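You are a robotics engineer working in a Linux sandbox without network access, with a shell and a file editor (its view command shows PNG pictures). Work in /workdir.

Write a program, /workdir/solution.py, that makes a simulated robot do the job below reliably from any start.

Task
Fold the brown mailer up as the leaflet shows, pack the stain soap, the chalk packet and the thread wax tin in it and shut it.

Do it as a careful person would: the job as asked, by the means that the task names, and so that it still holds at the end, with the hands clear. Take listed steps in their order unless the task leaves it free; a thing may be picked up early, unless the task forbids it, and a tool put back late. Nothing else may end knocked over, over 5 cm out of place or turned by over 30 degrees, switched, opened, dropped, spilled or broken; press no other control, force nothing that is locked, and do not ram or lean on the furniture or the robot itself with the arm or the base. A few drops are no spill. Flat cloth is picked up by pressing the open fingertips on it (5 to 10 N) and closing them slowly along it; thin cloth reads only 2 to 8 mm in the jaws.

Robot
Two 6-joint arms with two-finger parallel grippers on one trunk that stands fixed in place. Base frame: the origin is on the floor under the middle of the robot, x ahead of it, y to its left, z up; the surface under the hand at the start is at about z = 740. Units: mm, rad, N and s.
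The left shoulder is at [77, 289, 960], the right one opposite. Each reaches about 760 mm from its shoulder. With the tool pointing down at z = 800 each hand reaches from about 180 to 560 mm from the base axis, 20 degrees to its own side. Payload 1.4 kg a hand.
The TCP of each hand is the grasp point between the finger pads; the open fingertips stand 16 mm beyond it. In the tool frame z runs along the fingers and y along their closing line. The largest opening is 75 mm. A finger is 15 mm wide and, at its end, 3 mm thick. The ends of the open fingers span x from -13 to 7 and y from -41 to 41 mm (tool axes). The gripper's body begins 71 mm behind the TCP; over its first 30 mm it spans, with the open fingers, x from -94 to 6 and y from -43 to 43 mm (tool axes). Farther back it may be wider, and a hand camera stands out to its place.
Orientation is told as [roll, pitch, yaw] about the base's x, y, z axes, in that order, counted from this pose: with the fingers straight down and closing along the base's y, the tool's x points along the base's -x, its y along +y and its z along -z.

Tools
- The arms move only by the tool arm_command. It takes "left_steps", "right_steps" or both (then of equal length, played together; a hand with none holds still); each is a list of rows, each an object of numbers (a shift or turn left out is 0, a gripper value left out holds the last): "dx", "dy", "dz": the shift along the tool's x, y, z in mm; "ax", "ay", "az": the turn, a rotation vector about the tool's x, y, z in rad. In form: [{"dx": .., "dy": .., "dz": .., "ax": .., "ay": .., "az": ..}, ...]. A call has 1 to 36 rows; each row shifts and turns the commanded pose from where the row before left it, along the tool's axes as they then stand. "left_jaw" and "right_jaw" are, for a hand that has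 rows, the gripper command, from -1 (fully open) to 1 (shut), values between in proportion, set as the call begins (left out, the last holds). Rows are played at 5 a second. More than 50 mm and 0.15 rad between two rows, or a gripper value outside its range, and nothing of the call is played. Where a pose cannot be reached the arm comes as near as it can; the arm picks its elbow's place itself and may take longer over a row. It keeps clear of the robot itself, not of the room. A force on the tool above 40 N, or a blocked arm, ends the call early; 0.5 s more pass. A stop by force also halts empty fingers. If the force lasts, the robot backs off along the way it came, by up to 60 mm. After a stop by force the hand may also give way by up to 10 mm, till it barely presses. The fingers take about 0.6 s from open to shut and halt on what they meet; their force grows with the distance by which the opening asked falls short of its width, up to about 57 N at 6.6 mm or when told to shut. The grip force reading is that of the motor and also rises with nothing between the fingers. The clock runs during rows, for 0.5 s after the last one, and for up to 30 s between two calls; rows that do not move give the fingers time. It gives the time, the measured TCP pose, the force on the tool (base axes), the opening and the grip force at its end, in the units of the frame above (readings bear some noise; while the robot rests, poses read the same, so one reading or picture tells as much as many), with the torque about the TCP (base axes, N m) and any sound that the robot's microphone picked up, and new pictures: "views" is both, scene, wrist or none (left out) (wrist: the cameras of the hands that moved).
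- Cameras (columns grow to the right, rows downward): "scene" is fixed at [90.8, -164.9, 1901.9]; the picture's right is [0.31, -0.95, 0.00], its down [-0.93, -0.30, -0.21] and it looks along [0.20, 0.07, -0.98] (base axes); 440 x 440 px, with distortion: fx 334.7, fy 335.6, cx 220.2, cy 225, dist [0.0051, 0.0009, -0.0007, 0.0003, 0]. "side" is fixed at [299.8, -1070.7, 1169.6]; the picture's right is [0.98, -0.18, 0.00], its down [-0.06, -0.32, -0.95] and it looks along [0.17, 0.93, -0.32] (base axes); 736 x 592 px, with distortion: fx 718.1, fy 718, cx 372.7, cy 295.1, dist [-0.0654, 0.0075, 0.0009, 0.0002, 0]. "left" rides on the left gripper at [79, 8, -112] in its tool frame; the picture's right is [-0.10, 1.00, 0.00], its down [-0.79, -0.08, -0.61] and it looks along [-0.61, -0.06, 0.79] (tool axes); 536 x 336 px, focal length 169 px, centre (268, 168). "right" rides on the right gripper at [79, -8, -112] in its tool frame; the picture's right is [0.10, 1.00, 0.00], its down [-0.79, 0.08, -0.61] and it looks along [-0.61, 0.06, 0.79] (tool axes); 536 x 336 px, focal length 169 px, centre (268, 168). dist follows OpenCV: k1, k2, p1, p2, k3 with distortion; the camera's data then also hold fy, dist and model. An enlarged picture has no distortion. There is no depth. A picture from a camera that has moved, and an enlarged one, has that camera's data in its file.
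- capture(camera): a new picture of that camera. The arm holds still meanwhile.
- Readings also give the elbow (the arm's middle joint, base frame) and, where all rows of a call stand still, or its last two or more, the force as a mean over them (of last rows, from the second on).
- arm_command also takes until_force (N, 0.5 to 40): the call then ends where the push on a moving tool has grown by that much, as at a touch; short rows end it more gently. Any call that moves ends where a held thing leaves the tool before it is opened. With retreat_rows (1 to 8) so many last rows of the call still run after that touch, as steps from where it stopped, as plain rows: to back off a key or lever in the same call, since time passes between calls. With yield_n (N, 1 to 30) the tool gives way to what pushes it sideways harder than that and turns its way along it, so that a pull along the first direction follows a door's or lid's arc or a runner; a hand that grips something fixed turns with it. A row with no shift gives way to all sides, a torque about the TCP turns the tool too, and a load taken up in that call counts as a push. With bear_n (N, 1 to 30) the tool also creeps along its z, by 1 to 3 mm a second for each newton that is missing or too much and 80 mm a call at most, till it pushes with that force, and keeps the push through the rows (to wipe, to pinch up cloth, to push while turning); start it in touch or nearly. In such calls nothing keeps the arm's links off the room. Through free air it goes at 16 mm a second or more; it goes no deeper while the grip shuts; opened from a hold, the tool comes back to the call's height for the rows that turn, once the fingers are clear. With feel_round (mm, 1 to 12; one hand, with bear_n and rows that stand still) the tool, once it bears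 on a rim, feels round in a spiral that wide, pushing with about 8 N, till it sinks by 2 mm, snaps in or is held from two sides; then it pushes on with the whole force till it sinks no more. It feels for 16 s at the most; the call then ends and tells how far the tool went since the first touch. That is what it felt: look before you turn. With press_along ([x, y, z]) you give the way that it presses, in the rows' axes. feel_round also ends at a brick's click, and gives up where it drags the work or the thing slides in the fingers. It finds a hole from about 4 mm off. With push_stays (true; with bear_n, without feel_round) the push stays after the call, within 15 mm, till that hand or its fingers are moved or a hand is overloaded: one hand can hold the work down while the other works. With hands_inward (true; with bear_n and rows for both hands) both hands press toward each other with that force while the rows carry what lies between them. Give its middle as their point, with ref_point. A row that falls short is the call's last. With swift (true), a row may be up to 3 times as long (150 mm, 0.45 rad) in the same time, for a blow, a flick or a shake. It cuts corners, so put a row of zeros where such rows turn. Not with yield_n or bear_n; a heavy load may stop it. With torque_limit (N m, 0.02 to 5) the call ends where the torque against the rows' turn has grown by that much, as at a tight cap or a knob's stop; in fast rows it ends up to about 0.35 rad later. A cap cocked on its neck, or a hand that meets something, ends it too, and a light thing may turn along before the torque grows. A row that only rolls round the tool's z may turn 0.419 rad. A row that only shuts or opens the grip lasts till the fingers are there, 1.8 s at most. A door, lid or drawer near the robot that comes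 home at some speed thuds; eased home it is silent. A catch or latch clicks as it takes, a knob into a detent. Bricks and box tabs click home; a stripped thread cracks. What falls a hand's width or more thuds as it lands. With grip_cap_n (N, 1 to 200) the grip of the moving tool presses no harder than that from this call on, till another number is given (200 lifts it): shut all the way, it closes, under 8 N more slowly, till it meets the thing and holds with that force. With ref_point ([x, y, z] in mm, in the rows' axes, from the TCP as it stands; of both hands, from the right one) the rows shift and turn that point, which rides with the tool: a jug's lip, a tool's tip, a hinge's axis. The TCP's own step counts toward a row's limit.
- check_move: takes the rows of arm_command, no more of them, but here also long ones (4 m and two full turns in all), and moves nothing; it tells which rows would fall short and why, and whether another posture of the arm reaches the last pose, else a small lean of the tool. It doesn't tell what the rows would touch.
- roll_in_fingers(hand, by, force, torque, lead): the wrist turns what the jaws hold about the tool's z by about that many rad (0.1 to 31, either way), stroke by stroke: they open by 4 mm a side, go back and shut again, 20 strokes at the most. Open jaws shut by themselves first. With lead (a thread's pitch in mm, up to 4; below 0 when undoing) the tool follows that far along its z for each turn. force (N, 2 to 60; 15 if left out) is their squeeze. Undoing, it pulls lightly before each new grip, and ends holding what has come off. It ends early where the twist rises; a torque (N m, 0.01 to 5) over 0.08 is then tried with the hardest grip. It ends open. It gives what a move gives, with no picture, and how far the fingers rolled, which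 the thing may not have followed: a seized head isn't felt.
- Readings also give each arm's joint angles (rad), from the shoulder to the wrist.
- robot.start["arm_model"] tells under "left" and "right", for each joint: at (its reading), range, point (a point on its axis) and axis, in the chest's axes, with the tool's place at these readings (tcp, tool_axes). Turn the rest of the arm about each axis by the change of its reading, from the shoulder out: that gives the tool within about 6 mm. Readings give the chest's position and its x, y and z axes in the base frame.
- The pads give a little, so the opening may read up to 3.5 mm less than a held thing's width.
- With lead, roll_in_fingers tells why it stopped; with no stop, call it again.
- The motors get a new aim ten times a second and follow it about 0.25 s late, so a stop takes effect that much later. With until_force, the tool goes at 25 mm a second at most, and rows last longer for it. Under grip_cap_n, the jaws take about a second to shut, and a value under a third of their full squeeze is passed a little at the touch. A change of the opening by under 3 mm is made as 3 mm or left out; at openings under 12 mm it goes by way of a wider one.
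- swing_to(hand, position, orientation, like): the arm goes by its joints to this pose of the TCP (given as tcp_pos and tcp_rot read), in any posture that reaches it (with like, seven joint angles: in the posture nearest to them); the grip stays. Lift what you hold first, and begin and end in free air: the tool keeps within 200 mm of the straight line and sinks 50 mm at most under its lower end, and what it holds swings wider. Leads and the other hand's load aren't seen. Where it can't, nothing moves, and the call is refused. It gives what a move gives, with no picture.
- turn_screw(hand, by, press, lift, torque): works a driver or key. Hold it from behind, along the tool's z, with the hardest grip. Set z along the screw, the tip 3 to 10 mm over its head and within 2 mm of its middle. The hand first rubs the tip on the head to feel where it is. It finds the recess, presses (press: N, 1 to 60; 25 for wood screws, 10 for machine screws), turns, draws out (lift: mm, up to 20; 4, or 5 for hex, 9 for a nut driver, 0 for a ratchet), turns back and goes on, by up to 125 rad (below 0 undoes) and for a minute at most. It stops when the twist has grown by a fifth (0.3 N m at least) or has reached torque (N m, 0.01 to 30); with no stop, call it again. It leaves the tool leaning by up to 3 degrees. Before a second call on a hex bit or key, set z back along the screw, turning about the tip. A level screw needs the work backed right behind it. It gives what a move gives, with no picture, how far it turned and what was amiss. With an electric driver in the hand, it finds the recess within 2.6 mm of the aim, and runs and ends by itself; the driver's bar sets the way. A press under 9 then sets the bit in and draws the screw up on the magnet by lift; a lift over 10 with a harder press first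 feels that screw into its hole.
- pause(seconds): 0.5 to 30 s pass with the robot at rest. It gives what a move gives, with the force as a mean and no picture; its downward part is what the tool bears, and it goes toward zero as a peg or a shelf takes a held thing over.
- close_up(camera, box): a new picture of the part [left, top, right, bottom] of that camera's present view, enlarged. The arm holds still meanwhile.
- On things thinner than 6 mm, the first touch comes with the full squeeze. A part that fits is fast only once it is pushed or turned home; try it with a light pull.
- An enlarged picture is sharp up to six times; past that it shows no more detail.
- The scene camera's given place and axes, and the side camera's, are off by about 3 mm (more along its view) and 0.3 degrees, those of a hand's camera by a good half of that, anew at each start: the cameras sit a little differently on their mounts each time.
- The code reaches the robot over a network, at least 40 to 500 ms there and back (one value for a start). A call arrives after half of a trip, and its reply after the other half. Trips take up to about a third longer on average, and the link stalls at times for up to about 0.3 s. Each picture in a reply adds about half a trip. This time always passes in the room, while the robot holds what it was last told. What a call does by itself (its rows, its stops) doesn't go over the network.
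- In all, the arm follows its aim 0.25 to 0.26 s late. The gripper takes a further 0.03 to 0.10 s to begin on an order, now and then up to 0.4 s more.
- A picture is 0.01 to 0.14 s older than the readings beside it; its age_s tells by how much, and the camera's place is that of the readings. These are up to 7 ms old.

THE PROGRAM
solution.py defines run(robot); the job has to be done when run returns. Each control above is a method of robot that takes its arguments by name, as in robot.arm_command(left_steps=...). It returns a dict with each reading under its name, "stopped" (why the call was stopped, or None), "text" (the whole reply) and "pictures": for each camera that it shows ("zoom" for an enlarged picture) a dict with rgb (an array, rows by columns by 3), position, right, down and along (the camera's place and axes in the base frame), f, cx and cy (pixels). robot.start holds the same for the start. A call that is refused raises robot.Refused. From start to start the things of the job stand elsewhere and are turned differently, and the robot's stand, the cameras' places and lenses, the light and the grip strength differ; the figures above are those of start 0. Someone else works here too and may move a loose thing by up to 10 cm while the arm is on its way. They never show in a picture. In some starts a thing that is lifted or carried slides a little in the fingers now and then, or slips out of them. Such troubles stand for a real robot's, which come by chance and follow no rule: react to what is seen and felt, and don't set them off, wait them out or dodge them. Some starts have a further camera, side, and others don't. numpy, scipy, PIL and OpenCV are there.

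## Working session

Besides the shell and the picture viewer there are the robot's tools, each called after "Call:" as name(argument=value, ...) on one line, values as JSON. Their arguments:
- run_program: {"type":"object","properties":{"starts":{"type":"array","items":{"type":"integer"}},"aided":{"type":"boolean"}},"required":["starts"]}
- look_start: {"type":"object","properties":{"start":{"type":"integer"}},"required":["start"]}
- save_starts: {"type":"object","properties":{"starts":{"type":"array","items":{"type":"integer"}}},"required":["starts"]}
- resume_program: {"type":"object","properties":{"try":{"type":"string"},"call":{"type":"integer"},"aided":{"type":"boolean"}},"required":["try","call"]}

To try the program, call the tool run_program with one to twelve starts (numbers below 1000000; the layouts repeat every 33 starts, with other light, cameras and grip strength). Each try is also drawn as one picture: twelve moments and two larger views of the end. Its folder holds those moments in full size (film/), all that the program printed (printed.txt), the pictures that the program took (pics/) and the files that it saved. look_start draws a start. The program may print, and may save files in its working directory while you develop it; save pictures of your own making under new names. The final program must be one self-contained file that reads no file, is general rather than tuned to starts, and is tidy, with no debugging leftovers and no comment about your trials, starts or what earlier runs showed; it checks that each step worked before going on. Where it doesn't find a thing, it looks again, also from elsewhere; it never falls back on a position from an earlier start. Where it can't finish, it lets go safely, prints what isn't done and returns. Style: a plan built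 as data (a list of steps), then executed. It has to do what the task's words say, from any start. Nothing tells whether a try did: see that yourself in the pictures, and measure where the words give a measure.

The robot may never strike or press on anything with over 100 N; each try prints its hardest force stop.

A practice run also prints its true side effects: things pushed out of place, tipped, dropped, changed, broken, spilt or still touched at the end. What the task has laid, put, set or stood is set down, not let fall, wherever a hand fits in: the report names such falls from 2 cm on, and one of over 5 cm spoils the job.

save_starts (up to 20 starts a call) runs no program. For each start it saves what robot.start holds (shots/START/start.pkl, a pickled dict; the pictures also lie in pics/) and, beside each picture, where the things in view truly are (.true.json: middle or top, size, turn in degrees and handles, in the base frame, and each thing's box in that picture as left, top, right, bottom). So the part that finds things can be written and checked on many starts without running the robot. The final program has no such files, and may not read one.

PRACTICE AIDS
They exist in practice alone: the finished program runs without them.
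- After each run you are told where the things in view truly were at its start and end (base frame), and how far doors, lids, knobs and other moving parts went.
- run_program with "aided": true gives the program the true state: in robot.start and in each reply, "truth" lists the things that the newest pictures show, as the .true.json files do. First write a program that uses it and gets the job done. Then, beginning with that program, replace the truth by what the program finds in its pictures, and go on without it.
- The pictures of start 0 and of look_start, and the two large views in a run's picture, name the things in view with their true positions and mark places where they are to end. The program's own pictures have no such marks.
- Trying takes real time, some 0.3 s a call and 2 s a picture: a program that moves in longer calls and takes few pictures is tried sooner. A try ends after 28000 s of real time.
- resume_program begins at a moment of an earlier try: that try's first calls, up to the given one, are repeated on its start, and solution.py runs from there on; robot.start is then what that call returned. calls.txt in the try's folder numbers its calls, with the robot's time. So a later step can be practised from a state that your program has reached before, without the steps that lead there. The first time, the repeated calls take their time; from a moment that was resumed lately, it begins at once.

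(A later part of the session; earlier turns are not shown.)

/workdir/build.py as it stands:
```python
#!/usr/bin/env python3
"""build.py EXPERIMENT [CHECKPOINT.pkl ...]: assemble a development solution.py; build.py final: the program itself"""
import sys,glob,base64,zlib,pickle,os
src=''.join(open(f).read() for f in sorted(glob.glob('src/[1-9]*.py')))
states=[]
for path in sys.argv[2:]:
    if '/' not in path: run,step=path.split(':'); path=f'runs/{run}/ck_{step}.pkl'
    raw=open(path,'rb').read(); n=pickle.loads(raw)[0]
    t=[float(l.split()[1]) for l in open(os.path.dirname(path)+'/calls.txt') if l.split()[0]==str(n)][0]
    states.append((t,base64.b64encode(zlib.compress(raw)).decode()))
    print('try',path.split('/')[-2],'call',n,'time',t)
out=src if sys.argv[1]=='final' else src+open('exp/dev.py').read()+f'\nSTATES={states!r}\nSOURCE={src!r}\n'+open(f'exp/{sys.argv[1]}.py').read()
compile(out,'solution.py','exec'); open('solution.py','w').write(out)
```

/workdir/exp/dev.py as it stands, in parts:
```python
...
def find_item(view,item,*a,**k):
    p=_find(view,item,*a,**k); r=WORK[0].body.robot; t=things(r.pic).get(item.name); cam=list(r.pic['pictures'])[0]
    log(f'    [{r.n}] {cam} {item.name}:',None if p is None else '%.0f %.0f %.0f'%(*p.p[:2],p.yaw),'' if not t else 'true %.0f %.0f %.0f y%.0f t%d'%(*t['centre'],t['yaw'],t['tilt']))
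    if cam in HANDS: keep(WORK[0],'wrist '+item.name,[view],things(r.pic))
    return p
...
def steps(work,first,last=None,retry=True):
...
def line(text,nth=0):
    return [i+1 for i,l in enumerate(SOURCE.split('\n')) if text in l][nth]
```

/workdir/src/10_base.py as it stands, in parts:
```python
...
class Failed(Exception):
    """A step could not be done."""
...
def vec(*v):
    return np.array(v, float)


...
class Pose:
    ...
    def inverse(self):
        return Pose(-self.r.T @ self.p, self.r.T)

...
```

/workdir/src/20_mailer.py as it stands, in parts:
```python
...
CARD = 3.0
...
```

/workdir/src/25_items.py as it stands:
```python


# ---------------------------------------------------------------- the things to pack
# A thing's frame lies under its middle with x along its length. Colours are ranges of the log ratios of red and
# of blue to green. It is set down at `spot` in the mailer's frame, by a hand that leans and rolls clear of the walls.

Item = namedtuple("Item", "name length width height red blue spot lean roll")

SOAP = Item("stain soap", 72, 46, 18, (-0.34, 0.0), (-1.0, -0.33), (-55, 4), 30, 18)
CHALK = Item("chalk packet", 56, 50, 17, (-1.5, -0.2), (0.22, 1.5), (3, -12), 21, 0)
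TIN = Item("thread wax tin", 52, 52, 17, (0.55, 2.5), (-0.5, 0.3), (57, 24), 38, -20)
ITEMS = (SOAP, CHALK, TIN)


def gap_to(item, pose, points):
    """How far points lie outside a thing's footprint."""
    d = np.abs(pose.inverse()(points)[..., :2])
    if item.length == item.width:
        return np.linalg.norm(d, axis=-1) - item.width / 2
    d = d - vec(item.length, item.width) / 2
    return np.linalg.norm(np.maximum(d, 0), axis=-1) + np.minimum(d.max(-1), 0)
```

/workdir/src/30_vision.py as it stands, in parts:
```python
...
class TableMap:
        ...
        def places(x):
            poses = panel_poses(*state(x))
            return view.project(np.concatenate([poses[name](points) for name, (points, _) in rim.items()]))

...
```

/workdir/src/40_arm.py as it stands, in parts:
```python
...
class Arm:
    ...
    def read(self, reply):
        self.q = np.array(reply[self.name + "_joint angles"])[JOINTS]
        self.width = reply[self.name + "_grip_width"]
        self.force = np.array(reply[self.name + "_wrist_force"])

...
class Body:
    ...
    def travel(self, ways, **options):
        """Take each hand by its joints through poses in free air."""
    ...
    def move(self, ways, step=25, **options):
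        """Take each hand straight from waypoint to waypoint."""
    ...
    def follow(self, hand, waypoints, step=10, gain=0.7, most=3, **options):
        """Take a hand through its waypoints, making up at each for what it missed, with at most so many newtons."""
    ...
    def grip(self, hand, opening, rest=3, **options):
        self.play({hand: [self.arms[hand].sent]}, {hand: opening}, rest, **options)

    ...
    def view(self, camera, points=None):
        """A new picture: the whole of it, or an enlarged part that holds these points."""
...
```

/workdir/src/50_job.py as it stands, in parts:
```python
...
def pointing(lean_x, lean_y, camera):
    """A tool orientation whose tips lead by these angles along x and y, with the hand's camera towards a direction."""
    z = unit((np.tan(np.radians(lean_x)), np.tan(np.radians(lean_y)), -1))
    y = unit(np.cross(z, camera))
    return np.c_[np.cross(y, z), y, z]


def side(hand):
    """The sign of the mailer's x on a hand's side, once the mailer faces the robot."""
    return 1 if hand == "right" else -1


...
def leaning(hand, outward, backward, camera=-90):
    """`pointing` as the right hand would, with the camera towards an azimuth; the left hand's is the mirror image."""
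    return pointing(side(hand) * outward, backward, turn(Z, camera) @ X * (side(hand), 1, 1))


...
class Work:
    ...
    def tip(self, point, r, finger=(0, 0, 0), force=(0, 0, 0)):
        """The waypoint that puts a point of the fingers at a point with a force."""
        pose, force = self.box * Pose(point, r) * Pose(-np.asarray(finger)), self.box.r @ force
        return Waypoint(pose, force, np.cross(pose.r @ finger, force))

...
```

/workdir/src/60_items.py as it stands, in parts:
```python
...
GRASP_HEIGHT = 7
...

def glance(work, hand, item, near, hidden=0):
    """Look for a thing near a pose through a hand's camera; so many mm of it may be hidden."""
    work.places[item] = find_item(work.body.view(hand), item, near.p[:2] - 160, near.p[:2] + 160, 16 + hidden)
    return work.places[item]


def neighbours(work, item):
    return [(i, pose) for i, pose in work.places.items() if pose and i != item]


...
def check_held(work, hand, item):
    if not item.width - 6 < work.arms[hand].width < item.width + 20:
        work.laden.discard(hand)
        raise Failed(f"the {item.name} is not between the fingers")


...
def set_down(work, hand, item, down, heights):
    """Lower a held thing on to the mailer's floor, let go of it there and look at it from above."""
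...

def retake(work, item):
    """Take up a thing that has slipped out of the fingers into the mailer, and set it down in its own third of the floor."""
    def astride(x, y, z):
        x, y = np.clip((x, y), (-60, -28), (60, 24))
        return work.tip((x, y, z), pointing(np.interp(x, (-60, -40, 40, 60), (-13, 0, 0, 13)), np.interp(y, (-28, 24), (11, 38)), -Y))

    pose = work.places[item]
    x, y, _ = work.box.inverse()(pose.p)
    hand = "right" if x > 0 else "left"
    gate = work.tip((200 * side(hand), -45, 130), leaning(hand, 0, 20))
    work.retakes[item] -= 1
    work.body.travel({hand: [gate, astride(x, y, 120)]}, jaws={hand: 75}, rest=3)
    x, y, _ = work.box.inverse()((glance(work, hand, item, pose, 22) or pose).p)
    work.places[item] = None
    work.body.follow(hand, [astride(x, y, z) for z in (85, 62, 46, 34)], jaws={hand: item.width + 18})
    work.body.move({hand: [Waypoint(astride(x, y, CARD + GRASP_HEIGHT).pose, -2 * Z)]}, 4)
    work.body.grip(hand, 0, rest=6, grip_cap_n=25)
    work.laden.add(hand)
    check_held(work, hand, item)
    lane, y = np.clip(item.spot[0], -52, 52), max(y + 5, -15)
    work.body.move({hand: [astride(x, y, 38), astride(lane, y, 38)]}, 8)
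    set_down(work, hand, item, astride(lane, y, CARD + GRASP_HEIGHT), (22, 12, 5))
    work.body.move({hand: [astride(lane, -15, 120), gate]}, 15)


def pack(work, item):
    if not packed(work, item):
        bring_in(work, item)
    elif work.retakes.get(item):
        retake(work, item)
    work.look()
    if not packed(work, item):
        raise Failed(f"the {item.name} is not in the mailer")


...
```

```bash
cd /workdir && cat src/40_arm.py src/25_items.py src/35_find.py; cat exp/dev.py; cat sl.sh lg.sh tools/drop.sh
```

```text
# ---------------------------------------------------------------- the arms

TIP = Pose((0, 0, 16))
DOWN = np.diag([-1.0, 1.0, -1.0])
JOINTS = [0, 1, 3, 4, 5, 6]
# a hand's camera, palm and wrist as balls, each with the upper front corner of the space round the robot's beam that it must not enter
BULK = [((79, 0, -128), 2, (190, 440, 885)), ((-44, 0, -105), 50, (190, 440, 950)), ((-44, 0, -212), 53, (190, 440, 885))]


def berth(tip):
    """How many mm a hand at this pose stays off the robot's beam."""
    return min(np.linalg.norm(np.maximum(np.abs(tip(part)) - corner, 0)) - radius for part, radius, corner in BULK)


class Arm:
    """One arm's kinematics, its calibration and what it was last told.

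    Poses are those of the point between the fingertips.
    """

    PLAY = np.radians([0.23, 0.07, 0.03, 0.05, 0.09, 0.07])
    SAG = np.radians([0, 0.04, 0.05, 0.6, 1.05, 0])
    STIFFNESS = vec(80, 80, 80, 10, 10, 10)
    # joint zeros, base shift, base tilt, camera shift, camera turn, extra sag
    SPREAD = np.r_[0.02, 0.02, 0.02, 0.04, 0.04, 0.04, 12, 8, 5, 0.01, 0.025, [1.7] * 3, [0.004] * 3, 0.001, 0.005]

    def __init__(self, name, start):
        self.name = name
        model = start["arm_model"][name]
        self.zero = np.array(model["at"])[JOINTS]
        self.low, self.high = np.array(model["range"])[JOINTS].T
        chest = Pose(start["chest position"], np.array(start["chest axes"]).T)
        self.points = chest(np.array(model["point"])[JOINTS])
        self.axes = np.array([unit(chest.r @ a) for a in np.array(model["axis"])[JOINTS]])
        u, _, v = np.linalg.svd(np.array(model["tool_axes"]).T)
        self.home = chest * Pose(model["tcp"], u @ v) * TIP
        self.errors = np.zeros(len(self.SPREAD))
        self.sightings = []
        self.read(start)
        self.mount = self.nominal(self.q).inverse() * View(start["pictures"][name]).pose
        self.stand()

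    def stand(self):
        """Take the arm as it stands for what it is told."""
        self.aim, self.sent = self.q.copy(), self.q.copy()
        self.way, self.trim, self.push = np.zeros((3, 6))
        self.goal = self.pose()

    def read(self, reply):
        self.q = np.array(reply[self.name + "_joint angles"])[JOINTS]
        self.width = reply[self.name + "_grip_width"]
        self.force = np.array(reply[self.name + "_wrist_force"])

    def chain(self, q):
        """The tip's pose, and the joints' points and axes."""
        p, r, points, axes = np.zeros(3), np.eye(3), [], []
        for point, axis, angle in zip(self.points, self.axes, q - self.zero):
            o, a = p + r @ point, r @ axis
            step = rot(a * angle)
            p, r = o + step @ (p - o), step @ r
            points.append(o)
            axes.append(a)
        return Pose(p, r) * self.home, np.array(points), np.array(axes)

    def nominal(self, q):
        return self.chain(q)[0]

    def weight(self, q):
        """The torque of the arm's own weight on each joint."""
        tip, points, axes = self.chain(q)
        masses = np.array([(points[1] + points[2]) / 2, (points[2] + points[3]) / 2, points[4], tip((-40, 0, -126))])
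        carried = np.array([[0, 0, 0, 0], [1.2, 1, 0.7, 0.8], [0, 1, 0.7, 0.8], [0, 0, 0.7, 0.8],
                            [0, 0, 0, 0.8], [0, 0, 0, 0.8]])
        levers = carried @ masses - carried.sum(1)[:, None] * points
        return -0.00981 * (levers[:, 1] * axes[:, 0] - levers[:, 0] * axes[:, 1])

    def true(self, q, play=0, errors=None, weight=None):
        """Where the tip really is at these readings."""
        e = self.errors if errors is None else errors
        weight = self.weight(q) if weight is None else weight
        sag = (self.SAG + vec(0, e[17], 0, e[18], 0, 0)) * weight
        tip = self.nominal(q + e[:6] + sag - self.PLAY * play)
        tilt = rot(vec(e[9], e[10], 0))
        return Pose(self.points[0] + e[6:9] + tilt @ (tip.p - self.points[0]), tilt @ tip.r)

    def play(self):
        return np.clip((self.sent - self.q) / vec(0.004, 0.01, 0.01, 0.01, 0.01, 0.01), -1, 1)

    def strain(self):
        """The torque that each joint surely puts on the world, beyond its friction."""
        lag, drag = self.sent - self.q, self.drag(self.q)
        return self.STIFFNESS * (lag - np.clip(lag, -drag, drag))

    def pose(self):
        return self.true(self.q, self.play(), weight=self.weight(self.q) - self.strain())

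    def torques(self, q, push):
        return self.jacobian(q).T @ push / 1000

    def bearable(self, q, push):
        """As much of a push as leaves no joint so far behind its command that the arm counts as blocked."""
        return push / max(1, (np.abs(self.torques(q, push)) / self.STIFFNESS + self.drag(q)).max() / 0.155)

    def lens(self, errors=None):
        e = self.errors if errors is None else errors
        return self.mount.nudged(e[11:17])

    def jacobian(self, q):
        tip, points, axes = self.chain(q)
        return np.vstack([np.cross(axes, tip.p - points).T, axes.T])

    def solve(self, pose, q, push=np.zeros(6), free=np.ones(6)):
        """The readings near q that bring the tip nearest to a pose by the free joints, and the pose that they give."""
        weights = np.repeat((1, 30), 3)
        for _ in range(25):
            tip = self.true(q, weight=self.weight(q) - self.torques(q, push))
            step = np.linalg.lstsq(weights[:, None] * self.jacobian(q) * free, weights * tip.twist_to(pose), rcond=None)[0]
            if np.abs(step).max() < 1e-4:
                break
            q = q + step * min(1, 0.4 / np.abs(step).max())
        return q, tip

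    def reach(self, pose, q, push=np.zeros(6)):
        """As `solve`, within the joints' ranges; for their sake the hand may be turned a little off the pose."""
        low, high, free = np.maximum(self.low + 0.09, (-9, -9, 0.35, -9, -9, -9)), self.high - 0.09, np.ones(6)
        for _ in range(3):
            q, tip = self.solve(pose, q, push, free)
            inside = (low <= q + 1e-6) & (q - 1e-6 <= high)
            if inside.all() and np.linalg.norm(tip.twist_to(pose) / np.repeat((3, 0.2), 3)) < 1:
                return q, tip
            q, free = np.clip(q, low, high), free * inside
        raise Failed(f"the {self.name} hand cannot reach {pose.p.round()}")

    def slack(self, pose):
        """How many degrees the joints stay off their limits at this pose, or how many mm the hand stays off the robot's beam."""
        q, tip = self.solve(pose, self.zero)
        if np.linalg.norm(tip.p - pose.p) > 0.5:
            return -1
        return min(berth(self.nominal(q)), np.degrees(min((q - self.low).min(), (self.high - q).min(), q[2] - 0.25)))

    def drag(self, q):
        """By how much each joint trails its command for friction."""
        return np.radians([0.25, np.clip(0.175 * self.weight(q)[1] - 0.3, 0.5, 2), 0.9, 0.8, 0.85, 0.85])

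    def command(self):
        """The joint command that brings the arm to rest at its aim."""
        spring = self.torques(self.aim, self.push) / self.STIFFNESS
        return np.clip(self.aim + self.drag(self.aim) * self.way + self.trim + spring, self.low + 0.04, self.high - 0.04)

    def learn(self, lens, information):
        """Refit the calibration with one more measured pose of the hand's camera."""
        spread = 0.3 * np.linalg.inv(information) + np.diag(np.repeat((0.5, 0.0015), 3) ** 2)
        self.sightings.append((self.q, self.play(), self.weight(self.q), lens,
                               np.linalg.cholesky(np.linalg.inv(spread)).T))

        def misses(scaled):
            e = scaled * self.SPREAD
            return np.concatenate([scaled] + [w @ (self.true(q, play, e, weight) * self.lens(e)).twist_to(seen)
                                              for q, play, weight, seen, w in self.sightings])

        fit = least_squares(misses, self.errors / self.SPREAD, loss="soft_l1", f_scale=2, max_nfev=12)
        self.errors = fit.x * self.SPREAD
        self.goal = self.true(self.aim)


def between(start, waypoints, step, angle):
    """Poses from start through the waypoints, at most step mm and angle rad apart."""
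    poses = []
    for goal in waypoints:
        twist = start.twist_to(goal)
        n = max(1, int(np.ceil(max(np.linalg.norm(twist[:3]) / step, np.linalg.norm(twist[3:]) / angle) - 1e-6)))
        poses += [start.nudged(twist * (i + 1) / n) for i in range(n)]
        start = goal
    return poses


class Waypoint(namedtuple("Waypoint", "pose wrench")):
    """A pose of the fingertips, and the force and torque (N mm) that they are to put on the world there."""

    def __new__(cls, pose, force=(0, 0, 0), torque=(0, 0, 0)):
        return super().__new__(cls, pose, np.r_[force, torque].astype(float))

    def shifted(self, by):
        return Waypoint(self.pose.shifted(by))


class Body:
    """Moves the two arms and takes pictures."""

    def __init__(self, robot):
        self.robot = robot
        self.arms = {h: Arm(h, robot.start) for h in HANDS}
        self.lenses = {camera: View(robot.start["pictures"][camera]) for camera in CAMERAS}
        self.overhead = self.lenses["scene"].pose
        self.clicks = 0

    def call(self, control, **arguments):
        reply = getattr(self.robot, control)(**arguments)
        self.clicks += str(reply.get("heard")).count("click")
        return reply

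    def play(self, commands, jaws=None, rest=0, **options):
        """Send joint commands, one list for each hand that moves, as rows."""
        n = max(len(c) for c in commands.values()) + rest
        commands = {h: c + c[-1:] * (n - len(c)) for h, c in commands.items()}
        tracks = {h: [self.arms[h].nominal(q) * TIP.inverse() for q in [self.arms[h].sent] + c] for h, c in commands.items()}
        rows, sources, passed = {h: [] for h in commands}, [], {h: [self.arms[h].sent] for h in commands}
        for i in range(n):
            parts = max(len(between(t[i], [t[i + 1]], 48, 0.145)) for t in tracks.values())
            sources += [i] * parts
            for h, t in tracks.items():
                poses = [t[i].nudged(t[i].twist_to(t[i + 1]) * k / parts) for k in range(parts + 1)]
                passed[h] += list(np.linspace(passed[h][-1], commands[h][i], parts + 1)[1:])
                for a, b in zip(poses, poses[1:]):
                    step = a.inverse() * b
                    rows[h].append(dict(zip(("dx", "dy", "dz", "ax", "ay", "az"),
                                            np.r_[step.p, rotvec(step.r)].tolist())))
        grips = {h + "_jaw": float(np.clip(1 - opening / 37.5, -1, 1)) for h, opening in (jaws or {}).items()}
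        for i in range(0, len(sources), 36):
            reply = self.call("arm_command", **{h + "_steps": r[i:i + 36] for h, r in rows.items()}, **grips, **options)
            for arm in self.arms.values():
                arm.read(reply)
            let_go = re.search(r"row (\d+).*held thing left", reply["stopped"] or "")
            short = re.search(r"(left|right) hand out of reach.*?row (\d+).*?short by ([1-9][\d.]*)", reply["text"])
            if let_go:
                told, done = {h: [arm.sent] for h, arm in self.arms.items()}, sources[min(i + int(let_go[1]), len(sources)) - 1]
                for arm in self.arms.values():
                    arm.sent = arm.q.copy()
                return self.play({**told, **{h: c[done:] for h, c in commands.items()}}, jaws, 1, **options)
            if reply["stopped"]:
                for arm in self.arms.values():
                    arm.stand()
                raise Failed(f"an arm was {reply['stopped'].split(';')[0]}")
            if short:
                row = i + int(short[2])
                for h in commands:
                    length = np.linalg.norm([rows[h][row - 1][axis] for axis in ("dx", "dy", "dz")])
                    missing = min(1, float(short[3]) / (length + 0.1)) * (h == short[1])
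                    self.arms[h].stand()
                    self.arms[h].sent = passed[h][row] + missing * (passed[h][row - 1] - passed[h][row])
                raise Failed(f"the {short[1]} hand has come to the end of its reach")
        for h, c in commands.items():
            self.arms[h].sent = c[-1]

    def drive(self, plans, **options):
        """Play each hand's list of (joint angles, pose, wrench)."""
        commands = {h: [] for h in plans}
        for h, plan in plans.items():
            arm = self.arms[h]
            for q, arm.goal, arm.push in plan:
                arm.way = np.clip(arm.way + (q - arm.aim) / 0.004, -1, 1)
                arm.trim = arm.trim * np.exp(-np.abs(q - arm.aim).max() / 0.9)
                arm.aim = q
                commands[h].append(arm.command())
        self.play(commands, **options)

    def travel(self, ways, **options):
        """Take each hand by its joints through poses in free air."""
        plans = {}
        for h, waypoints in ways.items():
            arm, plans[h] = self.arms[h], []
            q = arm.aim
            for goal, _ in waypoints:
                end, goal = arm.reach(goal, arm.zero)
                n = int(np.abs(end - q).max() / 0.1) + 1
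                plans[h] += [(q + (end - q) * t, goal, np.zeros(6)) for t in np.arange(1, n + 1) / n]
                q = end
        self.drive(plans, **options)

    def move(self, ways, step=25, **options):
        """Take each hand straight from waypoint to waypoint."""
        plans = {}
        for h, waypoints in ways.items():
            arm, plans[h] = self.arms[h], []
            q, pose, push = arm.aim, arm.goal, arm.push
            for goal, force in waypoints:
                twist = pose.twist_to(goal)
                n = int(np.ceil(max(np.linalg.norm(twist[:3]) / step, np.linalg.norm(twist[3:]) / 0.1,
                                    np.linalg.norm((force - push)[:3]) / 3, 1e-3)))
                for t in np.arange(1, n + 1) / n:
                    wrench = arm.bearable(q, push + (force - push) * t)
                    q, tip = arm.reach(pose.nudged(twist * t), q, wrench)
                    plans[h].append((q, tip, wrench))
                pose, push = goal, force
        self.drive(plans, **options)

    def follow(self, hand, waypoints, step=10, gain=0.7, most=3, **options):
        """Take a hand through its waypoints, making up at each for what it missed, with at most so many newtons."""
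        arm = self.arms[hand]
        for waypoint in waypoints:
            self.move({hand: [waypoint]}, step, **options)
            lag = np.linalg.solve(arm.jacobian(arm.q), arm.pose().twist_to(arm.goal))
            limit = most * vec(0.5, 0.5, 0.4, 0.25, 0.2, 0.06) / arm.STIFFNESS + arm.drag(arm.aim)
            arm.trim = np.clip(arm.trim + gain * lag, -limit, limit)

    def anchor(self, hand):
        """Tell a hand in free air its pose outright. Rows only add to a command, which a stop or an unreached row alters."""
        arm = self.arms[hand]
        tcp = arm.nominal(arm.sent) * TIP.inverse()
        arm.read(self.call("swing_to", hand=hand, position=tcp.p.tolist(), like=np.insert(arm.sent, 2, 0).tolist(),
< truncated lines 303-353 >
...le, error = np.zeros(2), 0
        for axis, size in zip(turn(Z, yaw)[:2, :2].T, (item.length, item.width)):
            low, high, foot = (hull @ axis).min(), (hull @ axis).max(), eye[:2] @ axis
            if foot < low:
                place, low = high - size / 2, foot + (low - foot) * spread
            elif foot > high:
                place, high = low + size / 2, foot + (high - foot) * spread
            else:
                place = (low + high) / 2
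            middle, error = middle + place * axis, error + (high - low - size) ** 2
        fits.append((on_table(*middle, yaw), np.sqrt(error)))
    return min(fits, key=lambda fit: fit[1])


def find_item(view, item, low, high, tolerance=16):
    """The pose of a thing that lies flat between two corners, or None."""
    plan = TableMap(view, TABLE + item.height, 1.0, low, high)
    red, blue = chroma(plan.rgb)
    mask = (red > item.red[0]) & (red < item.red[1]) & (blue > item.blue[0]) & (blue < item.blue[1]) & plan.seen
    mask = cv2.morphologyEx(mask.astype(np.uint8), cv2.MORPH_OPEN, np.ones((5, 5), np.uint8))
    mask = cv2.morphologyEx(mask, cv2.MORPH_CLOSE, np.ones((11, 11), np.uint8))
    white = (np.abs(red) < 0.1) & (np.abs(blue) < 0.12) & (plan.rgb[..., 1] > 140)
    found = [(None, tolerance)]
    for contour in cv2.findContours(mask, cv2.RETR_EXTERNAL, cv2.CHAIN_APPROX_SIMPLE)[0]:
        hull = cv2.convexHull(contour)
        ring = np.zeros_like(mask)
        if cv2.contourArea(hull) > 900 and white[cv2.polylines(ring, [hull], True, 1, 14) > mask].mean() < 0.35:
            found.append(item_from_outline(item, hull[:, 0, ::-1] + plan.low, view.pose.p))
    return min(found, key=lambda fit: fit[1])[0]


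class Table:
    """The cloth's extent as far as it is seen, and how far each place is from the robot's column and from what stands at the back."""

    SIZE = (705, 1200)

    def __init__(self, view, blank):
        self.plan = plan = TableMap(view, TABLE, 5.0, (-100, -800), (1100, 800))
        cloth = is_cloth(plan.rgb) & plan.seen
        xs, ys = plan.points[cloth.sum(1) > 25, 0, 0], plan.points[0, cloth.sum(0) > 25, 1]
        if not (len(xs) and len(ys)):
            raise Failed("the table is not in the picture")
        self.low, self.high = vec(xs[0], ys[0]), vec(xs[-1], ys[-1])
        card = cv2.dilate(view.sample(view.project(plan.points), silhouette(view, panel_poses(blank, {}))), np.ones((7, 7))) > 0
        behind = (plan.points[..., 0] > self.low[0] + 330) & (self.inset(plan.points) > 10)
        taken = cv2.morphologyEx((plan.seen & behind & ~cloth & ~card).astype(np.uint8), cv2.MORPH_OPEN, np.ones((4, 4)))
        _, labels, stats, _ = cv2.connectedComponentsWithStats(taken)
        taken = (taken > 0) & (stats[labels, cv2.CC_STAT_AREA] * plan.cell ** 2 > 6000)
        taken |= np.linalg.norm(plan.points[..., :2], axis=-1) < 100
        self.distances = cv2.distanceTransform((~taken).astype(np.uint8), cv2.DIST_L2, 5) * plan.cell

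    def search(self, view, item):
        """Look for a thing wherever the table may reach and the camera sees it steeply enough."""
        foot, reach = view.pose.p[:2], 1.2 * (view.pose.p[2] - TABLE)
        low, high = np.minimum(self.low, self.high - self.SIZE), np.maximum(self.high, self.low + self.SIZE)
        return find_item(view, item, np.maximum(low, foot - reach), np.minimum(high, foot + reach))

    def inset(self, points):
        """How far points lie inside the table's edges."""
        return np.minimum(points[..., :2] - self.low, self.high - points[..., :2]).min(-1)

    def room(self, points):
        cells = np.clip(np.round(self.plan.cells(points)), 0, np.array(self.distances.shape[::-1]) - 1).astype(int)
        return self.distances[cells[..., 1], cells[..., 0]]

# ---- development harness
import pickle, base64, zlib, traceback, time as _time
np.set_printoptions(precision=1, suppress=True, linewidth=220)
_SNAP=[0]; TAG=['']
def log(*a):
    open('log.txt','a').write(' '.join(f'{x:.1f}' if isinstance(x,(float,np.floating)) else str(x) for x in a)+'\n')
class Counted:
    def __init__(s,robot,n=0): s._r=robot; s.n=n; s.start=robot.start; s.Refused=robot.Refused; s.last=robot.start; s.pic=robot.start; s.T={}
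    def __getattr__(s,name):
        f=getattr(s._r,name)
        def g(**kw):
            if name=='pause' and HOLDS: where(WORK[0],*HANDS); truth(WORK[0],'hold',side=False)
            r=f(**kw); s.n+=1; s.last=r
            if 'time' in r: s.lastmove=r
            if r.get('pictures'): s.pic=r; s.T.update(things(r))
            extra=[f'{k}: {v}' for k,v in r.items() if not any(w in k for w in ('stops so far','tcp','force','torque','grip_','joint','elbow','chest','time','text','stopped','truth','pictures','taken'))]
            if r.get('stopped'): extra.append(r['stopped'])
            if extra and name!='check_move': log('   note',s.n,extra)
            return r
        return g
SHORT=lambda n:n.replace("brown mailer ","").replace('left ','L').replace('right ','R').replace(' wall','').replace('wall ','').replace('lid wing','wing').replace('front ear','fe').replace('back ear','be').replace(' flap','')
ORDER='floor front back Lfe Rfe Lbe Rbe Louter Ltop Linner Router Rtop Rinner lid Lwing Rwing tuck'.split()
LONG={SHORT(n):n for n in PANELS}
def angles_of(T):
    A={SHORT(n):t['now'] for n,t in T.items() if 'now' in t}
    m=T.get('brown mailer')
    if m: A['floor']=m['tilt']
    if m and m['tilt']<3:
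        P={SHORT(n):t for n,t in T.items()}; frame=on_table(*m['centre'][:2],m['yaw'])
        for wall,k in (('back',1),('front',-1)):
            for e,sx in (('L',-1),('R',1)):
                n=e+wall[0]+'e'
                if wall not in A and n in P:
                    c=frame.inverse()(P[n]['centre']); G=np.arange(0,170,2.)
                    A[wall]=G[np.argmin([np.linalg.norm((panel_poses(Pose(),{wall:g,LONG[n]:A[n]})[LONG[n]]((sx*128.7,k*96.6,1.5))-c)[1:]) for g in G])]
    return A
def snap(tag,rgb):
    cv2.imwrite(f's{_SNAP[0]:03d}_{tag.replace(" ","_")}.jpg',rgb[:,:,::-1]); _SNAP[0]+=1
def report(work,tag,T):
    A=angles_of(T); m=T.get('brown mailer'); out=''
    if m:
        out='box %.0f %.0f %.0f tilt %d'%(*m['centre'][:2],m['yaw'],m['tilt'])
        if work.box: out+=' err %.1f %.1f %.1f'%(*((work.box*work.panel('floor')).p[:2]-m['centre'][:2]),wrap(work.box.yaw-m['yaw']))
    items=[]
    for it in ITEMS:
        if it.name in T and work.box and np.abs(work.box.inverse()(T[it.name]['centre'])[:2]).max()<130:
            t=T[it.name]; fr=on_table(*m['centre'][:2],m['yaw']) if m else work.box
            items.append('%s(%.0f %.0f %.0f y%.0f t%d)'%(it.name.split()[-1],*fr.inverse()(t['centre']),wrap(t['yaw']-fr.yaw),t['tilt']))
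    log(f'[{work.body.robot.n}] {tag}:',' '.join(f'{k}={A[k]:.0f}'+(f'({work.shape[LONG[k]]:.0f})' if abs(A[k]-work.shape[LONG[k]])>3.5 else '') for k in ORDER if k in A and (abs(A[k])>1.5 or work.shape[LONG[k]])),'|',out,*items)
    return A
def things(r): return {t['name']:t for t in r.get('truth',[])}
def side_picture(work,tag,point=None,size=460):
    b=work.body
    if 'side' not in work.sidecam: return {}
    v=View(work.sidecam['side']);m=work.box((0,20,70)) if point is None else point;u=v.project(m);k=size/2*v.focal[0]/v.pose.inverse()(m)[2]
    H,W=v.rgb.shape[:2];k=min(k,H/1.6-1);u=np.clip(u,[k,k*.8],[W-k,H-k*.8])
    r=b.robot.close_up(camera='side',box=[int(u[0]-k),int(u[1]-k*.8),int(u[0]+k),int(u[1]+k*.8)])
    snap(tag,r['pictures']['zoom']['rgb']); return things(r)
def truth(work,tag='',side=True,scene=True):
    T={}
    if scene or 'side' not in work.sidecam: v=work.body.view('scene',work.box(cuboid((-230,-120,0),(230,200,0)))); T=things(work.body.robot.pic); snap(tag,v.rgb)
    if side: T.update(side_picture(work,tag))
    return report(work,tag,T)
def keep(work,tag,views,T,before=None):
    pickle.dump(dict(tag=tag,views=[dict(png=cv2.imencode('.png',v.rgb)[1],focal=v.focal,centre=v.centre,dist=v.dist,p=v.pose.p,r=v.pose.r) for v in views],before=before,box=work.box and (work.box.p,work.box.yaw),shape=dict(work.shape),truth=T,angles={LONG[k]:v for k,v in angles_of(T).items()}),open(f'look_{work.body.robot.n:04d}.pkl','wb'))
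def where(work,*hands,tag=''):
    for h in hands:
        a=work.arms[h];p=a.pose()
        log('   ',tag,h[0],'tip',work.box.inverse()(p.p),'miss',work.box.r.T@(p.p-a.goal.p),'read',-work.box.r.T@a.force,'felt','w',a.width)
_look=Work.look
def strip(views,h=330): return np.hstack([cv2.resize(v.rgb,(v.rgb.shape[1]*h//v.rgb.shape[0],h),interpolation=cv2.INTER_AREA) for v in views])
def look(self,*loose,**k):
    r=self.body.robot; r.T={}; before=(self.box.p,self.box.yaw,dict(self.shape),loose); self.views=[]
    try: return _look(self,*loose,**k)
    finally:
        if self.views:
            T=r.T; snap(TAG[0],strip(self.views))
            if SIDE and self.shape['front']: T.update(side_picture(self,TAG[0]))
            keep(self,TAG[0],self.views,T,before); A=report(self,TAG[0],T)
            if FEED: self.shape.update({LONG[k]:v for k,v in A.items() if LONG[k] in loose})
Work.look=look
FEED=False
_find=find_item
def find_item(view,item,*a,**k):
    p=_find(view,item,*a,**k); r=WORK[0].body.robot; t=things(r.pic).get(item.name); cam=list(r.pic['pictures'])[0]
    log(f'    [{r.n}] {cam} {item.name}:',None if p is None else '%.0f %.0f %.0f'%(*p.p[:2],p.yaw),'' if not t else 'true %.0f %.0f %.0f y%.0f t%d'%(*t['centre'],t['yaw'],t['tilt']))
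    if cam in HANDS: keep(WORK[0],'wrist '+item.name,[view],things(r.pic))
    return p
WORK=[None]
def enc(o):
    if isinstance(o,Item): return ('@item',o.name)
    if isinstance(o,Counted): return None
    if isinstance(o,list) and o and isinstance(o[0],View): return []
    if isinstance(o,TableMap): return ('@obj','TableMap',dict(cell=o.cell,low=o.low))
    if isinstance(o,(Work,Body,Arm,Pose,View,Table)): return ('@obj',type(o).__name__,enc(o.__dict__))
    if isinstance(o,dict): return {enc(k):enc(v) for k,v in o.items()}
    if isinstance(o,(list,tuple)): return type(o)(enc(v) for v in o)
    if isinstance(o,np.ndarray) and o.ndim==3 and o.size>1e5: return ('@zeros',o.shape,str(o.dtype))
    if isinstance(o,np.ndarray) and o.size>5e4: return ('@half',np.minimum(o,255).astype(np.uint8))
    return o
def dec(o):
    if isinstance(o,tuple) and o and isinstance(o[0],str) and o[0][:1]=='@':
        if o[0]=='@obj': c=globals()[o[1]];x=c.__new__(c);x.__dict__.update(dec(o[2]));return x
        if o[0]=='@zeros': return np.zeros(o[1],o[2])
        if o[0]=='@half': return o[1].astype(float)
        if o[0]=='@item': return next(i for i in ITEMS if i.name==o[1])
    if isinstance(o,dict): return {dec(k):dec(v) for k,v in o.items()}
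    if isinstance(o,(list,tuple)): return type(o)(dec(v) for v in o)
    return o
def checkpoint(work,name,nxt):
    pickle.dump((work.body.robot.n,nxt,enc(work)),open(f'ck_{name}.pkl','wb'))
def short_name(entry): return entry[1].__name__+''.join('_'+(a.name.split()[-1] if isinstance(a,Item) else a[0] if isinstance(a,str) else str(len(a))) for a in entry[2])
def steps(work,first,last=None,retry=True):
    names=[short_name(e) for e in PLAN]
    a=names.index(first) if first else 0; b=names.index(last)+1 if last else len(PLAN)
    for i in range(a,b):
        TAG[0]=names[i]
        if getattr(work,'again',0): work.again=False; amiss(work,PLAN[i])
        checkpoint(work,names[i],names[i])
        if retry:
            if not attempt(work,PLAN[i]): log('GAVE UP at',names[i]); return False
        else: PLAN[i][1](work,*PLAN[i][2])
    checkpoint(work,names[b] if b<len(PLAN) else 'end',names[b] if b<len(PLAN) else None)
    log('END calls',work.body.robot.n); return True
_let_go=Work.let_go
def let_go(self):
    log(f'[{self.body.robot.n}] TROUBLE in',TAG[0],':',traceback.format_exc().strip().split('\n')[-1],'@',[f'{f.name}:{f.lineno}' for f in traceback.extract_tb(sys.exc_info()[2])][1:])
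    if self.box: where(self,*HANDS); truth(self,'trouble')
    COUNT[TAG[0]]=COUNT.get(TAG[0],0)+1
    if STOP is True or isinstance(STOP,str) and TAG[0].startswith(STOP) or STOP and STOP==COUNT[TAG[0]]: raise SystemExit
    _let_go(self)
    self.again=True; checkpoint(self,f'{TAG[0]}_{COUNT[TAG[0]]}',TAG[0]); self.again=False
COUNT={}
Work.let_go=let_go
import sys
HOLDS=False; SIDE=False; STOP=False
def run(robot):
    nxt=None
    if STATES:
        t,STATE=min(STATES,key=lambda s:abs(s[0]-robot.start['time'])); assert abs(t-robot.start['time'])<1.5,(t,robot.start['time'])
        n,nxt,e=pickle.loads(zlib.decompress(base64.b64decode(STATE))); work=dec(e); work.body.robot=Counted(robot,n); work.arms=work.body.arms
        work.body.__dict__.setdefault('clicks',0); work.__dict__.setdefault('retakes',{}); work.__dict__.setdefault('laden',set()); work.__dict__.setdefault('latched',{h for h in HANDS if work.shape[h+' outer']>80})
    else:
        work=Work(Counted(robot)); work.sidecam={k:v for k,v in robot.start['pictures'].items() if k=='side'}
    WORK[0]=work
    try: experiment(work,nxt)
    except SystemExit: pass
    except Exception:
        log(traceback.format_exc())
        if work.box: where(work,*HANDS); truth(work,'crash')
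TRACE=None; LOC={}
_play=Body.play
def play(self,commands,*a,**k):
    _play(self,commands,*a,**k)
    w=WORK[0]; f=sys._getframe(1)
    while f.f_code.co_name in ('play','play2','drive','move','follow','travel','grip'): f=f.f_back
    if TRACE and w.box and sys._getframe(1).f_code.co_name!='play':
        LOC.clear(); LOC.update(f.f_locals)
        mode=TRACE(f.f_code.co_name,f.f_lineno,self.robot.n)
        if mode: where(w,*commands,tag=f'{self.robot.n} {f.f_code.co_name}:{f.f_lineno}')
        if mode and mode>1: truth(w,f'{f.f_code.co_name}{f.f_lineno}',side=mode>2,scene=mode!=3)
        if mode==5:
            for h in commands: snap('wrist',self.view(h).rgb)
Body.play=play
def line(text,nth=0):
    return [i+1 for i,l in enumerate(SOURCE.split('\n')) if text in l][nth]
#!/bin/bash
cd /workdir; R=${1:-$(ls -dt runs/*/ | head -1)}; W=400 N=${N:-100} TIPS='/^ZZZ/d' ./lg.sh $R | sed -E 's/(front|back|[LR][a-z]+)=[0-9()]+ //g; s/<run_path>.Failed: //' | grep -v "zoom\|: None" | cut -c1-${W:-190}
#!/bin/bash
# lg.sh [run]: the newest log, shortened
cd /workdir; R=${1:-$(ls -dt runs/*/ | head -1)}; echo $R; sed -E -e 's/\| box/|/' -e 's/tilt 0 //' -e 's/ felt.*w / w /' -e 's/the commanded pose is now the measured one//' -e 's/ [LR][fb]e=(89|9[01])( |\([0-9]*\) )/ /g;s/ [LR][fb]e=(89|9[01]) / /g' -e 's/ [LR](outer|top|inner)=(8[6-9]|9[0-4])(\([0-9]*\))?//g' -e "${TIPS:-/^ *[0-9]* [a-z_]*:[0-9]* [lr] tip /d}" -e '/stopped in row [0-9]* \(.* hand\): the held thing left the tool; .\]/{/heard/!d}' ${NOITEM:+-e 's/ soap\(.*//'} $R/log.txt | cut -c1-${W:-190} | tail -${N:-100}
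#!/bin/bash
# drop.sh "dict(soap=..)" RUN:STEP...
cd /workdir; (echo "DROP=$1"; cat exp/t3.py) > exp/t4.py; shift; python3 build.py t4 "$@"
```

```bash
cd /workdir && cat src/25_items.py && sed -n 1,22p src/35_find.py && tail -22 src/40_arm.py && ./sl.sh runs/140_start109 | head -70
```

```text
# ---------------------------------------------------------------- the things to pack
# A thing's frame lies under its middle with x along its length. Colours are ranges of the log ratios of red and
# of blue to green. It is set down at `spot` in the mailer's frame, by a hand that leans and rolls clear of the walls.

Item = namedtuple("Item", "name length width height red blue spot lean roll")

SOAP = Item("stain soap", 72, 46, 18, (-0.34, 0.0), (-1.0, -0.33), (-55, 4), 30, 18)
CHALK = Item("chalk packet", 56, 50, 17, (-1.5, -0.2), (0.22, 1.5), (3, -12), 21, 0)
TIN = Item("thread wax tin", 52, 52, 17, (0.55, 2.5), (-0.5, 0.3), (57, 24), 38, -20)
ITEMS = (SOAP, CHALK, TIN)


def gap_to(item, pose, points):
    """How far points lie outside a thing's footprint."""
    d = np.abs(pose.inverse()(points)[..., :2])
    if item.length == item.width:
        return np.linalg.norm(d, axis=-1) - item.width / 2
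    d = d - vec(item.length, item.width) / 2
    return np.linalg.norm(np.maximum(d, 0), axis=-1) + np.minimum(d.max(-1), 0)


def item_from_outline(item, hull, eye):
    """The pose of a thing whose picture, laid on the plane of its top, has this outline; and the error in size."""
    yaw = cv2.minAreaRect(hull.astype(np.float32))[2]
    spread = (eye[2] - TABLE) / (eye[2] - TABLE - item.height)
    fits = []
    for yaw in (yaw, yaw + 90):
        middle, error = np.zeros(2), 0
        for axis, size in zip(turn(Z, yaw)[:2, :2].T, (item.length, item.width)):
            low, high, foot = (hull @ axis).min(), (hull @ axis).max(), eye[:2] @ axis
            if foot < low:
                place, low = high - size / 2, foot + (low - foot) * spread
            elif foot > high:
                place, high = low + size / 2, foot + (high - foot) * spread
            else:
                place = (low + high) / 2
            middle, error = middle + place * axis, error + (high - low - size) ** 2
        fits.append((on_table(*middle, yaw), np.sqrt(error)))
    return min(fits, key=lambda fit: fit[1])


        arm.read(self.call("swing_to", hand=hand, position=tcp.p.tolist(), like=np.insert(arm.sent, 2, 0).tolist(),
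                           orientation=np.array(roll_pitch_yaw(tcp.r @ DOWN)).tolist()))

    def grip(self, hand, opening, rest=3, **options):
        self.play({hand: [self.arms[hand].sent]}, {hand: opening}, rest, **options)

    def camera(self, name):
        return self.overhead if name == "scene" else self.arms[name].pose() * self.arms[name].lens()

    def view(self, camera, points=None):
        """A new picture: the whole of it, or an enlarged part that holds these points."""
        if points is None:
            reply, name = self.call("capture", camera=camera), camera
        else:
            whole = self.lenses[camera]
            uv, size = whole.project(points, self.camera(camera)), vec(*whole.rgb.shape[1::-1])
            low, high = np.clip(uv.min(0), 0, size), np.clip(uv.max(0), 0, size)
            half = np.maximum((high - low) / 2, size / 12)
            middle = np.clip((low + high) / 2, half, size - half)
            box = np.r_[middle - half, middle + half].astype(int).tolist()
            reply, name = self.call("close_up", camera=camera, box=box), "zoom"
        return View(reply["pictures"][name], self.camera(camera))
runs/140_start109
[558] pack_packet: lid=0 | 387 7 -88 err 3.5 0.6 -0.1 soap(-55 1 12 y-90 t0) packet(-55 -30 29 y89 t0)
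    [559] scene chalk packet: 366 66 90 true 355 61 769 y1 t0
    [561] left chalk packet: 375 65 90 true 355 61 769 y1 t0
    566 retake:1469 l tip [-81.1 -16.6  56.2] miss [-23.3  -2.9  46.2] read [ -1.7   6.5 -38. ] w 67.3
[567] retake1469: floor=10(0) lid=0 | 387 9 -88 tilt 10 err 3.5 -1.4 -0.1 soap(-56 1 20 y-90 t10) packet(-60 -30 37 y89 t10)
   note 568 ['stopped in row 1 (left hand): the force on the tool passed its limit at 40 N (the readings are from after the stop); ']
[568] TROUBLE in pack_packet : an arm was stopped in row 1 (left hand): the force on the tool passed its limit at 40 N (the readings are from after the stop) @ ['pack:1483', 'retake:1470', '
     l tip [-91.4 -14.6  60.9] miss [0. 0. 0.] read [-1.4  1.1 -7.2] w 50.0
     r tip [ 252.9 -117.8  306.2] miss [0. 0. 0.] read [-0.3 -0.2 -0.7] w 75.1
[570] trouble: floor=16(0) lid=0 | 387 11 -88 tilt 16 err 3.5 -3.4 -0.1 soap(-57 1 25 y-90 t16) packet(-67 -29 40 y89 t16)
[579] pack_packet: lid=0 | 391 9 -86 err 4.5 0.5 -0.0 soap(-55 1 12 y-90 t0) packet(-58 -29 29 y89 t0)
    [580] scene chalk packet: 371 72 90 true 358 65 769 y3 t0
    [582] left chalk packet: 378 70 92 true 358 65 769 y3 t0
    587 retake:1469 l tip [-79.5 -15.4  55.6] miss [-19.5  -1.9  45.6] read [ -1.4   5.9 -37.6] w 68.3
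[588] retake1469: floor=10(0) lid=0 | 392 11 -86 tilt 10 err 3.5 -1.5 -0.0 soap(-56 1 20 y-90 t10) packet(-62 -30 36 y89 t10)
   note 589 ['stopped in row 1 (left hand): the force on the tool passed its limit at 42 N (the readings are from after the stop); ']
[589] TROUBLE in pack_packet : an arm was stopped in row 1 (left hand): the force on the tool passed its limit at 42 N (the readings are from after the stop) @ ['pack:1483', 'retake:1470', '
     l tip [-70.1  -8.9  45.6] miss [0. 0. 0.] read [ 0.3  1.  -6.2] w 45.2
     r tip [ 250.5 -131.9  306.2] miss [0. 0. 0.] read [ 0.5 -0.1 -0.1] w 75.1
[591] trouble: lid=0 | 393 13 -86 err 2.5 -3.5 -0.0 soap(-56 1 12 y-90 t0) packet(-60 -25 29 y91 t0)
[600] pack_packet: lid=0 | 394 19 -85 err 4.2 1.4 -0.5 soap(-47 3 12 y-91 t0) packet(-36 -23 29 y92 t0)
    [601] scene chalk packet: 376 63 7 true 368 53 769 y7 t0
    [603] left chalk packet: 390 55 96 true 368 53 769 y7 t0
    608 retake:1469 l tip [-37.3  -7.9   7.1] miss [-1.9 -2.3 -2.9] read [-0.8  0.4 -3.2] w 68.0
[609] retake1469: lid=0 | 393 20 -86 err 5.2 0.4 0.5 soap(-47 2 12 y-91 t0) packet(-36 -24 29 y92 t0)
    610 retake:1470 l tip [-37.5  -8.2   5.7] miss [-2.1 -2.5 -4.3] read [ 0.9  0.1 -5.1] w 49.6
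[611] retake1470: lid=0 | 394 20 -86 err 4.2 0.4 0.5 soap(-39 3 12 y-89 t0) packet(-37 -23 29 y93 t0)
    612 retake:1474 l tip [ 3.7  0.  38.1] miss [0.7 0.7 0.1] read [4.4 3.2 0. ] w 49.6
[613] retake1474: lid=0 | 394 20 -86 err 4.2 0.4 0.5 soap(-39 3 12 y-89 t0) packet(4 -17 60 y92 t3)
    [622] left chalk packet: 400 13 180 true 378 12 761 y4 t23
    623 retake:1476 l tip [-199.1  -46.1  127. ] miss [ 0.9 -1.1 -3. ] read [-2.4 -3.  -1. ] w 74.5
[624] retake1476: lid=0 | 394 20 -86 err 4.2 0.4 0.5 soap(-39 4 12 y-89 t0) packet(7 -17 21 y90 t23)
[630] pack_packet: lid=0 | 394 20 -86 err 3.7 0.8 0.2 soap(-39 4 12 y-89 t0) packet(7 -17 21 y90 t23)
END calls 630
```

```bash
cd /workdir && python3 - <<'EOF'
import re
p='src/60_items.py'; s=open(p).read()
a=s.index('def retake(work, item):'); b=s.index('def pack(work, item):')
new='''def retake(work, item):
    """Take up a thing that has slipped out of the fingers into the mailer, and set it down in its own third of the floor."""
    def astride(x, y, height=0, back=0):
        x, y = np.clip((x, y), (-56, -28), (56, 24))
        r = pointing(np.interp(x, (-56, -36, 36, 56), (-14, 0, 0, 14)), np.interp(y, (-28, 24), (11, 38)), -Y)
        return work.tip(vec(x, y, CARD + GRASP_HEIGHT + height) - back * r[:, 2], r)

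    pose = work.places[item]
    under = max([i.height for i, place in neighbours(work, item) if gap_to(i, place, pose.p) < 15], default=0)
    x, y, _ = work.box.inverse()(pose.p)
    hand = "right" if x > 0 else "left"
    arm, gate = work.arms[hand], work.tip((200 * side(hand), -45, 130), leaning(hand, 0, 20))
    work.retakes[item] -= 1
    work.body.travel({hand: [gate, astride(x, y, 40, 80)]}, jaws={hand: 75}, rest=3)
    x, y, _ = work.box.inverse()((glance(work, hand, item, pose, 22, under) or pose).p)
    work.places[item] = None
    for back in (80, 60, 46, 34, 24, 15, 7, 0):
        work.body.follow(hand, [astride(x, y, under, back)], jaws={hand: item.width + 18})
        if back < 80 and np.linalg.norm(arm.pose().p - arm.goal.p) > 8:
            raise Failed(f"the fingers do not get down beside the {item.name}")
    work.body.grip(hand, 0, rest=6, grip_cap_n=25)
    work.laden.add(hand)
    check_held(work, hand, item)
    lane, further = np.clip(item.spot[0], -52, 52), max(y + 5, -15)
    work.body.move({hand: [astride(x, y, 28), astride(lane, further, 28)]}, 8)
    set_down(work, hand, item, astride(lane, further), (22, 12, 5))
    work.body.move({hand: [astride(lane, -15, 110), gate]}, 15)


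'''
s=s[:a]+new+s[b:]
s=s.replace('''def glance(work, hand, item, near, hidden=0):
    """Look for a thing near a pose through a hand's camera; so many mm of it may be hidden."""
    work.places[item] = find_item(work.body.view(hand), item, near.p[:2] - 160, near.p[:2] + 160, 16 + hidden)
''','''def glance(work, hand, item, near, hidden=0, under=0):
    """Look for a thing near a pose through a hand's camera; so many mm of it may be hidden, and it may lie on something so high."""
    work.places[item] = find_item(work.body.view(hand), item._replace(height=item.height + under),
                                  near.p[:2] - 160, near.p[:2] + 160, 16 + hidden)
''')
open(p,'w').write(s)
EOF
cat > exp/t1.py <<'EOF'
def experiment(work,nxt):
    global TRACE
    work.retakes[CHALK]=3
    TRACE=lambda f,l,n: 2 if f=='retake' and l>line('if back < 80 and') else 1 if f=='retake' else 0
    steps(work,nxt,nxt)
EOF
python3 build.py t1 132_start109:pack_packet_1
```

```text
try 132_start109 call 552 time 1107.1
```

Call:
resume_program(try="132_start109", call=552, aided=true)

```text
start 109: the program ran to its end; ended at 1156 s after 38 calls; force stops 0; side effects: none; picture: runs/141_start109/film.png
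truly, at the start (base frame, mm): brown mailer middle [356.0, -152.0, 741.0], turned -81.0 degrees; stain soap middle [274.0, 190.0, 749.0], turned -127.0 degrees; brown mailer inside top [360.0, -152.0, 743.0], turned -81.0 degrees; chalk packet middle [461.0, 257.0, 748.0], turned -2.0 degrees; thread wax tin middle [445.0, -458.0, 748.0], turned -133.0 degrees; brown mailer left inner wall middle [322.0, 58.0, 741.0], turned to 0.0 degrees (shut 90.0, open 0.0); brown mailer right outer wall middle [378.0, -289.0, 741.0], turned to 0.0 degrees (shut 90.0, open 0.0); brown mailer left wall top middle [328.0, 21.0, 741.0], turned to 0.0 degrees (shut 90.0, open 0.0); brown mailer right wall top middle [384.0, -326.0, 741.0], turned to 0.0 degrees (shut 90.0, open 0.0); brown mailer right front ear middle [282.0, -293.0, 741.0], turned to -0.0 degrees (shut 90.0, open 0.0); brown mailer left outer wall middle [334.0, -16.0, 741.0], turned to 0.0 degrees (shut 90.0, open 0.0); brown mailer right back ear middle [469.0, -263.0, 741.0], turned to 0.0 degrees (shut 90.0, open 0.0); brown mailer front wall middle [261.0, -167.0, 741.0], turned to 0.0 degrees (shut 90.0, open 0.0); brown mailer right inner wall middle [389.0, -363.0, 741.0], turned to 0.0 degrees (shut 90.0, open 0.0); brown mailer back wall middle [451.0, -137.0, 741.0], turned to -0.0 degrees (shut 90.0, open 0.0); brown mailer left back ear middle [429.0, -11.0, 741.0], turned to 0.0 degrees (shut 90.0, open 0.0)
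truly, at the end (base frame, mm): brown mailer middle [387.0, 6.0, 741.0], turned -88.0 degrees; stain soap middle [385.0, 63.0, 752.0], turned -179.0 degrees; brown mailer inside top [391.0, 6.0, 743.0], turned -88.0 degrees; chalk packet middle [370.0, 2.0, 751.0], turned 2.0 degrees; thread wax tin middle [445.0, -458.0, 748.0], turned -133.0 degrees; brown mailer left lid wing middle [445.0, 127.0, 871.0], turned to 0.2 degrees (shut 90.0, open 0.0); brown mailer right lid wing middle [455.0, -109.0, 871.0], turned to 0.1 degrees (shut 90.0, open 0.0); brown mailer left wall top middle [383.0, 106.0, 810.0], turned to 91.2 degrees (shut 90.0, open 0.0); brown mailer tuck flap middle [452.0, 9.0, 961.0], turned to 0.0 degrees (shut 90.0, open 0.0); brown mailer right wall top middle [391.0, -94.0, 810.0], turned to 90.7 degrees (shut 90.0, open 0.0); brown mailer left outer wall middle [383.0, 110.0, 776.0], turned to 89.6 degrees (shut 90.0, open 0.0); brown mailer left inner wall middle [383.0, 103.0, 776.0], turned to 88.2 degrees (shut 90.0, open 0.0); brown mailer right front ear middle [357.0, -95.0, 775.0], turned to 89.5 degrees (shut 90.0, open 0.0); brown mailer right outer wall middle [391.0, -97.0, 776.0], turned to 89.6 degrees (shut 90.0, open 0.0); brown mailer right inner wall middle [391.0, -90.0, 776.0], turned to 88.7 degrees (shut 90.0, open 0.0); brown mailer lid middle [450.0, 9.0, 870.0], turned to -1.5 degrees (shut 90.0, open 0.0)
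truly, parts that move: brown mailer left inner wall turns from 90 (shut) to 0 (open) degrees: 0 at the start, 0 to 88.2 on the way, 88.2 at the end; brown mailer right outer wall turns from 90 (shut) to 0 (open) degrees: 0 at the start, 0 to 89.6 on the way, 89.6 at the end; brown mailer left wall top turns from 90 (shut) to 0 (open) degrees: 0 at the start, 0 to 91.2 on the way, 91.2 at the end; brown mailer right wall top turns from 90 (shut) to 0 (open) degrees: 0 at the start, 0 to 90.7 on the way, 90.7 at the end; brown mailer right front ear turns from 90 (shut) to 0 (open) degrees: -0 at the start, -0 to 89.5 on the way, 89.5 at the end; brown mailer left outer wall turns from 90 (shut) to 0 (open) degrees: 0 at the start, 0 to 89.6 on the way, 89.6 at the end; brown mailer right back ear turns from 90 (shut) to 0 (open) degrees: 0 at the start, 0 to 0 on the way, 0 at the end; brown mailer front wall turns from 90 (shut) to 0 (open) degrees: 0 at the start, 0 to 89.4 on the way, 89.4 at the end
```

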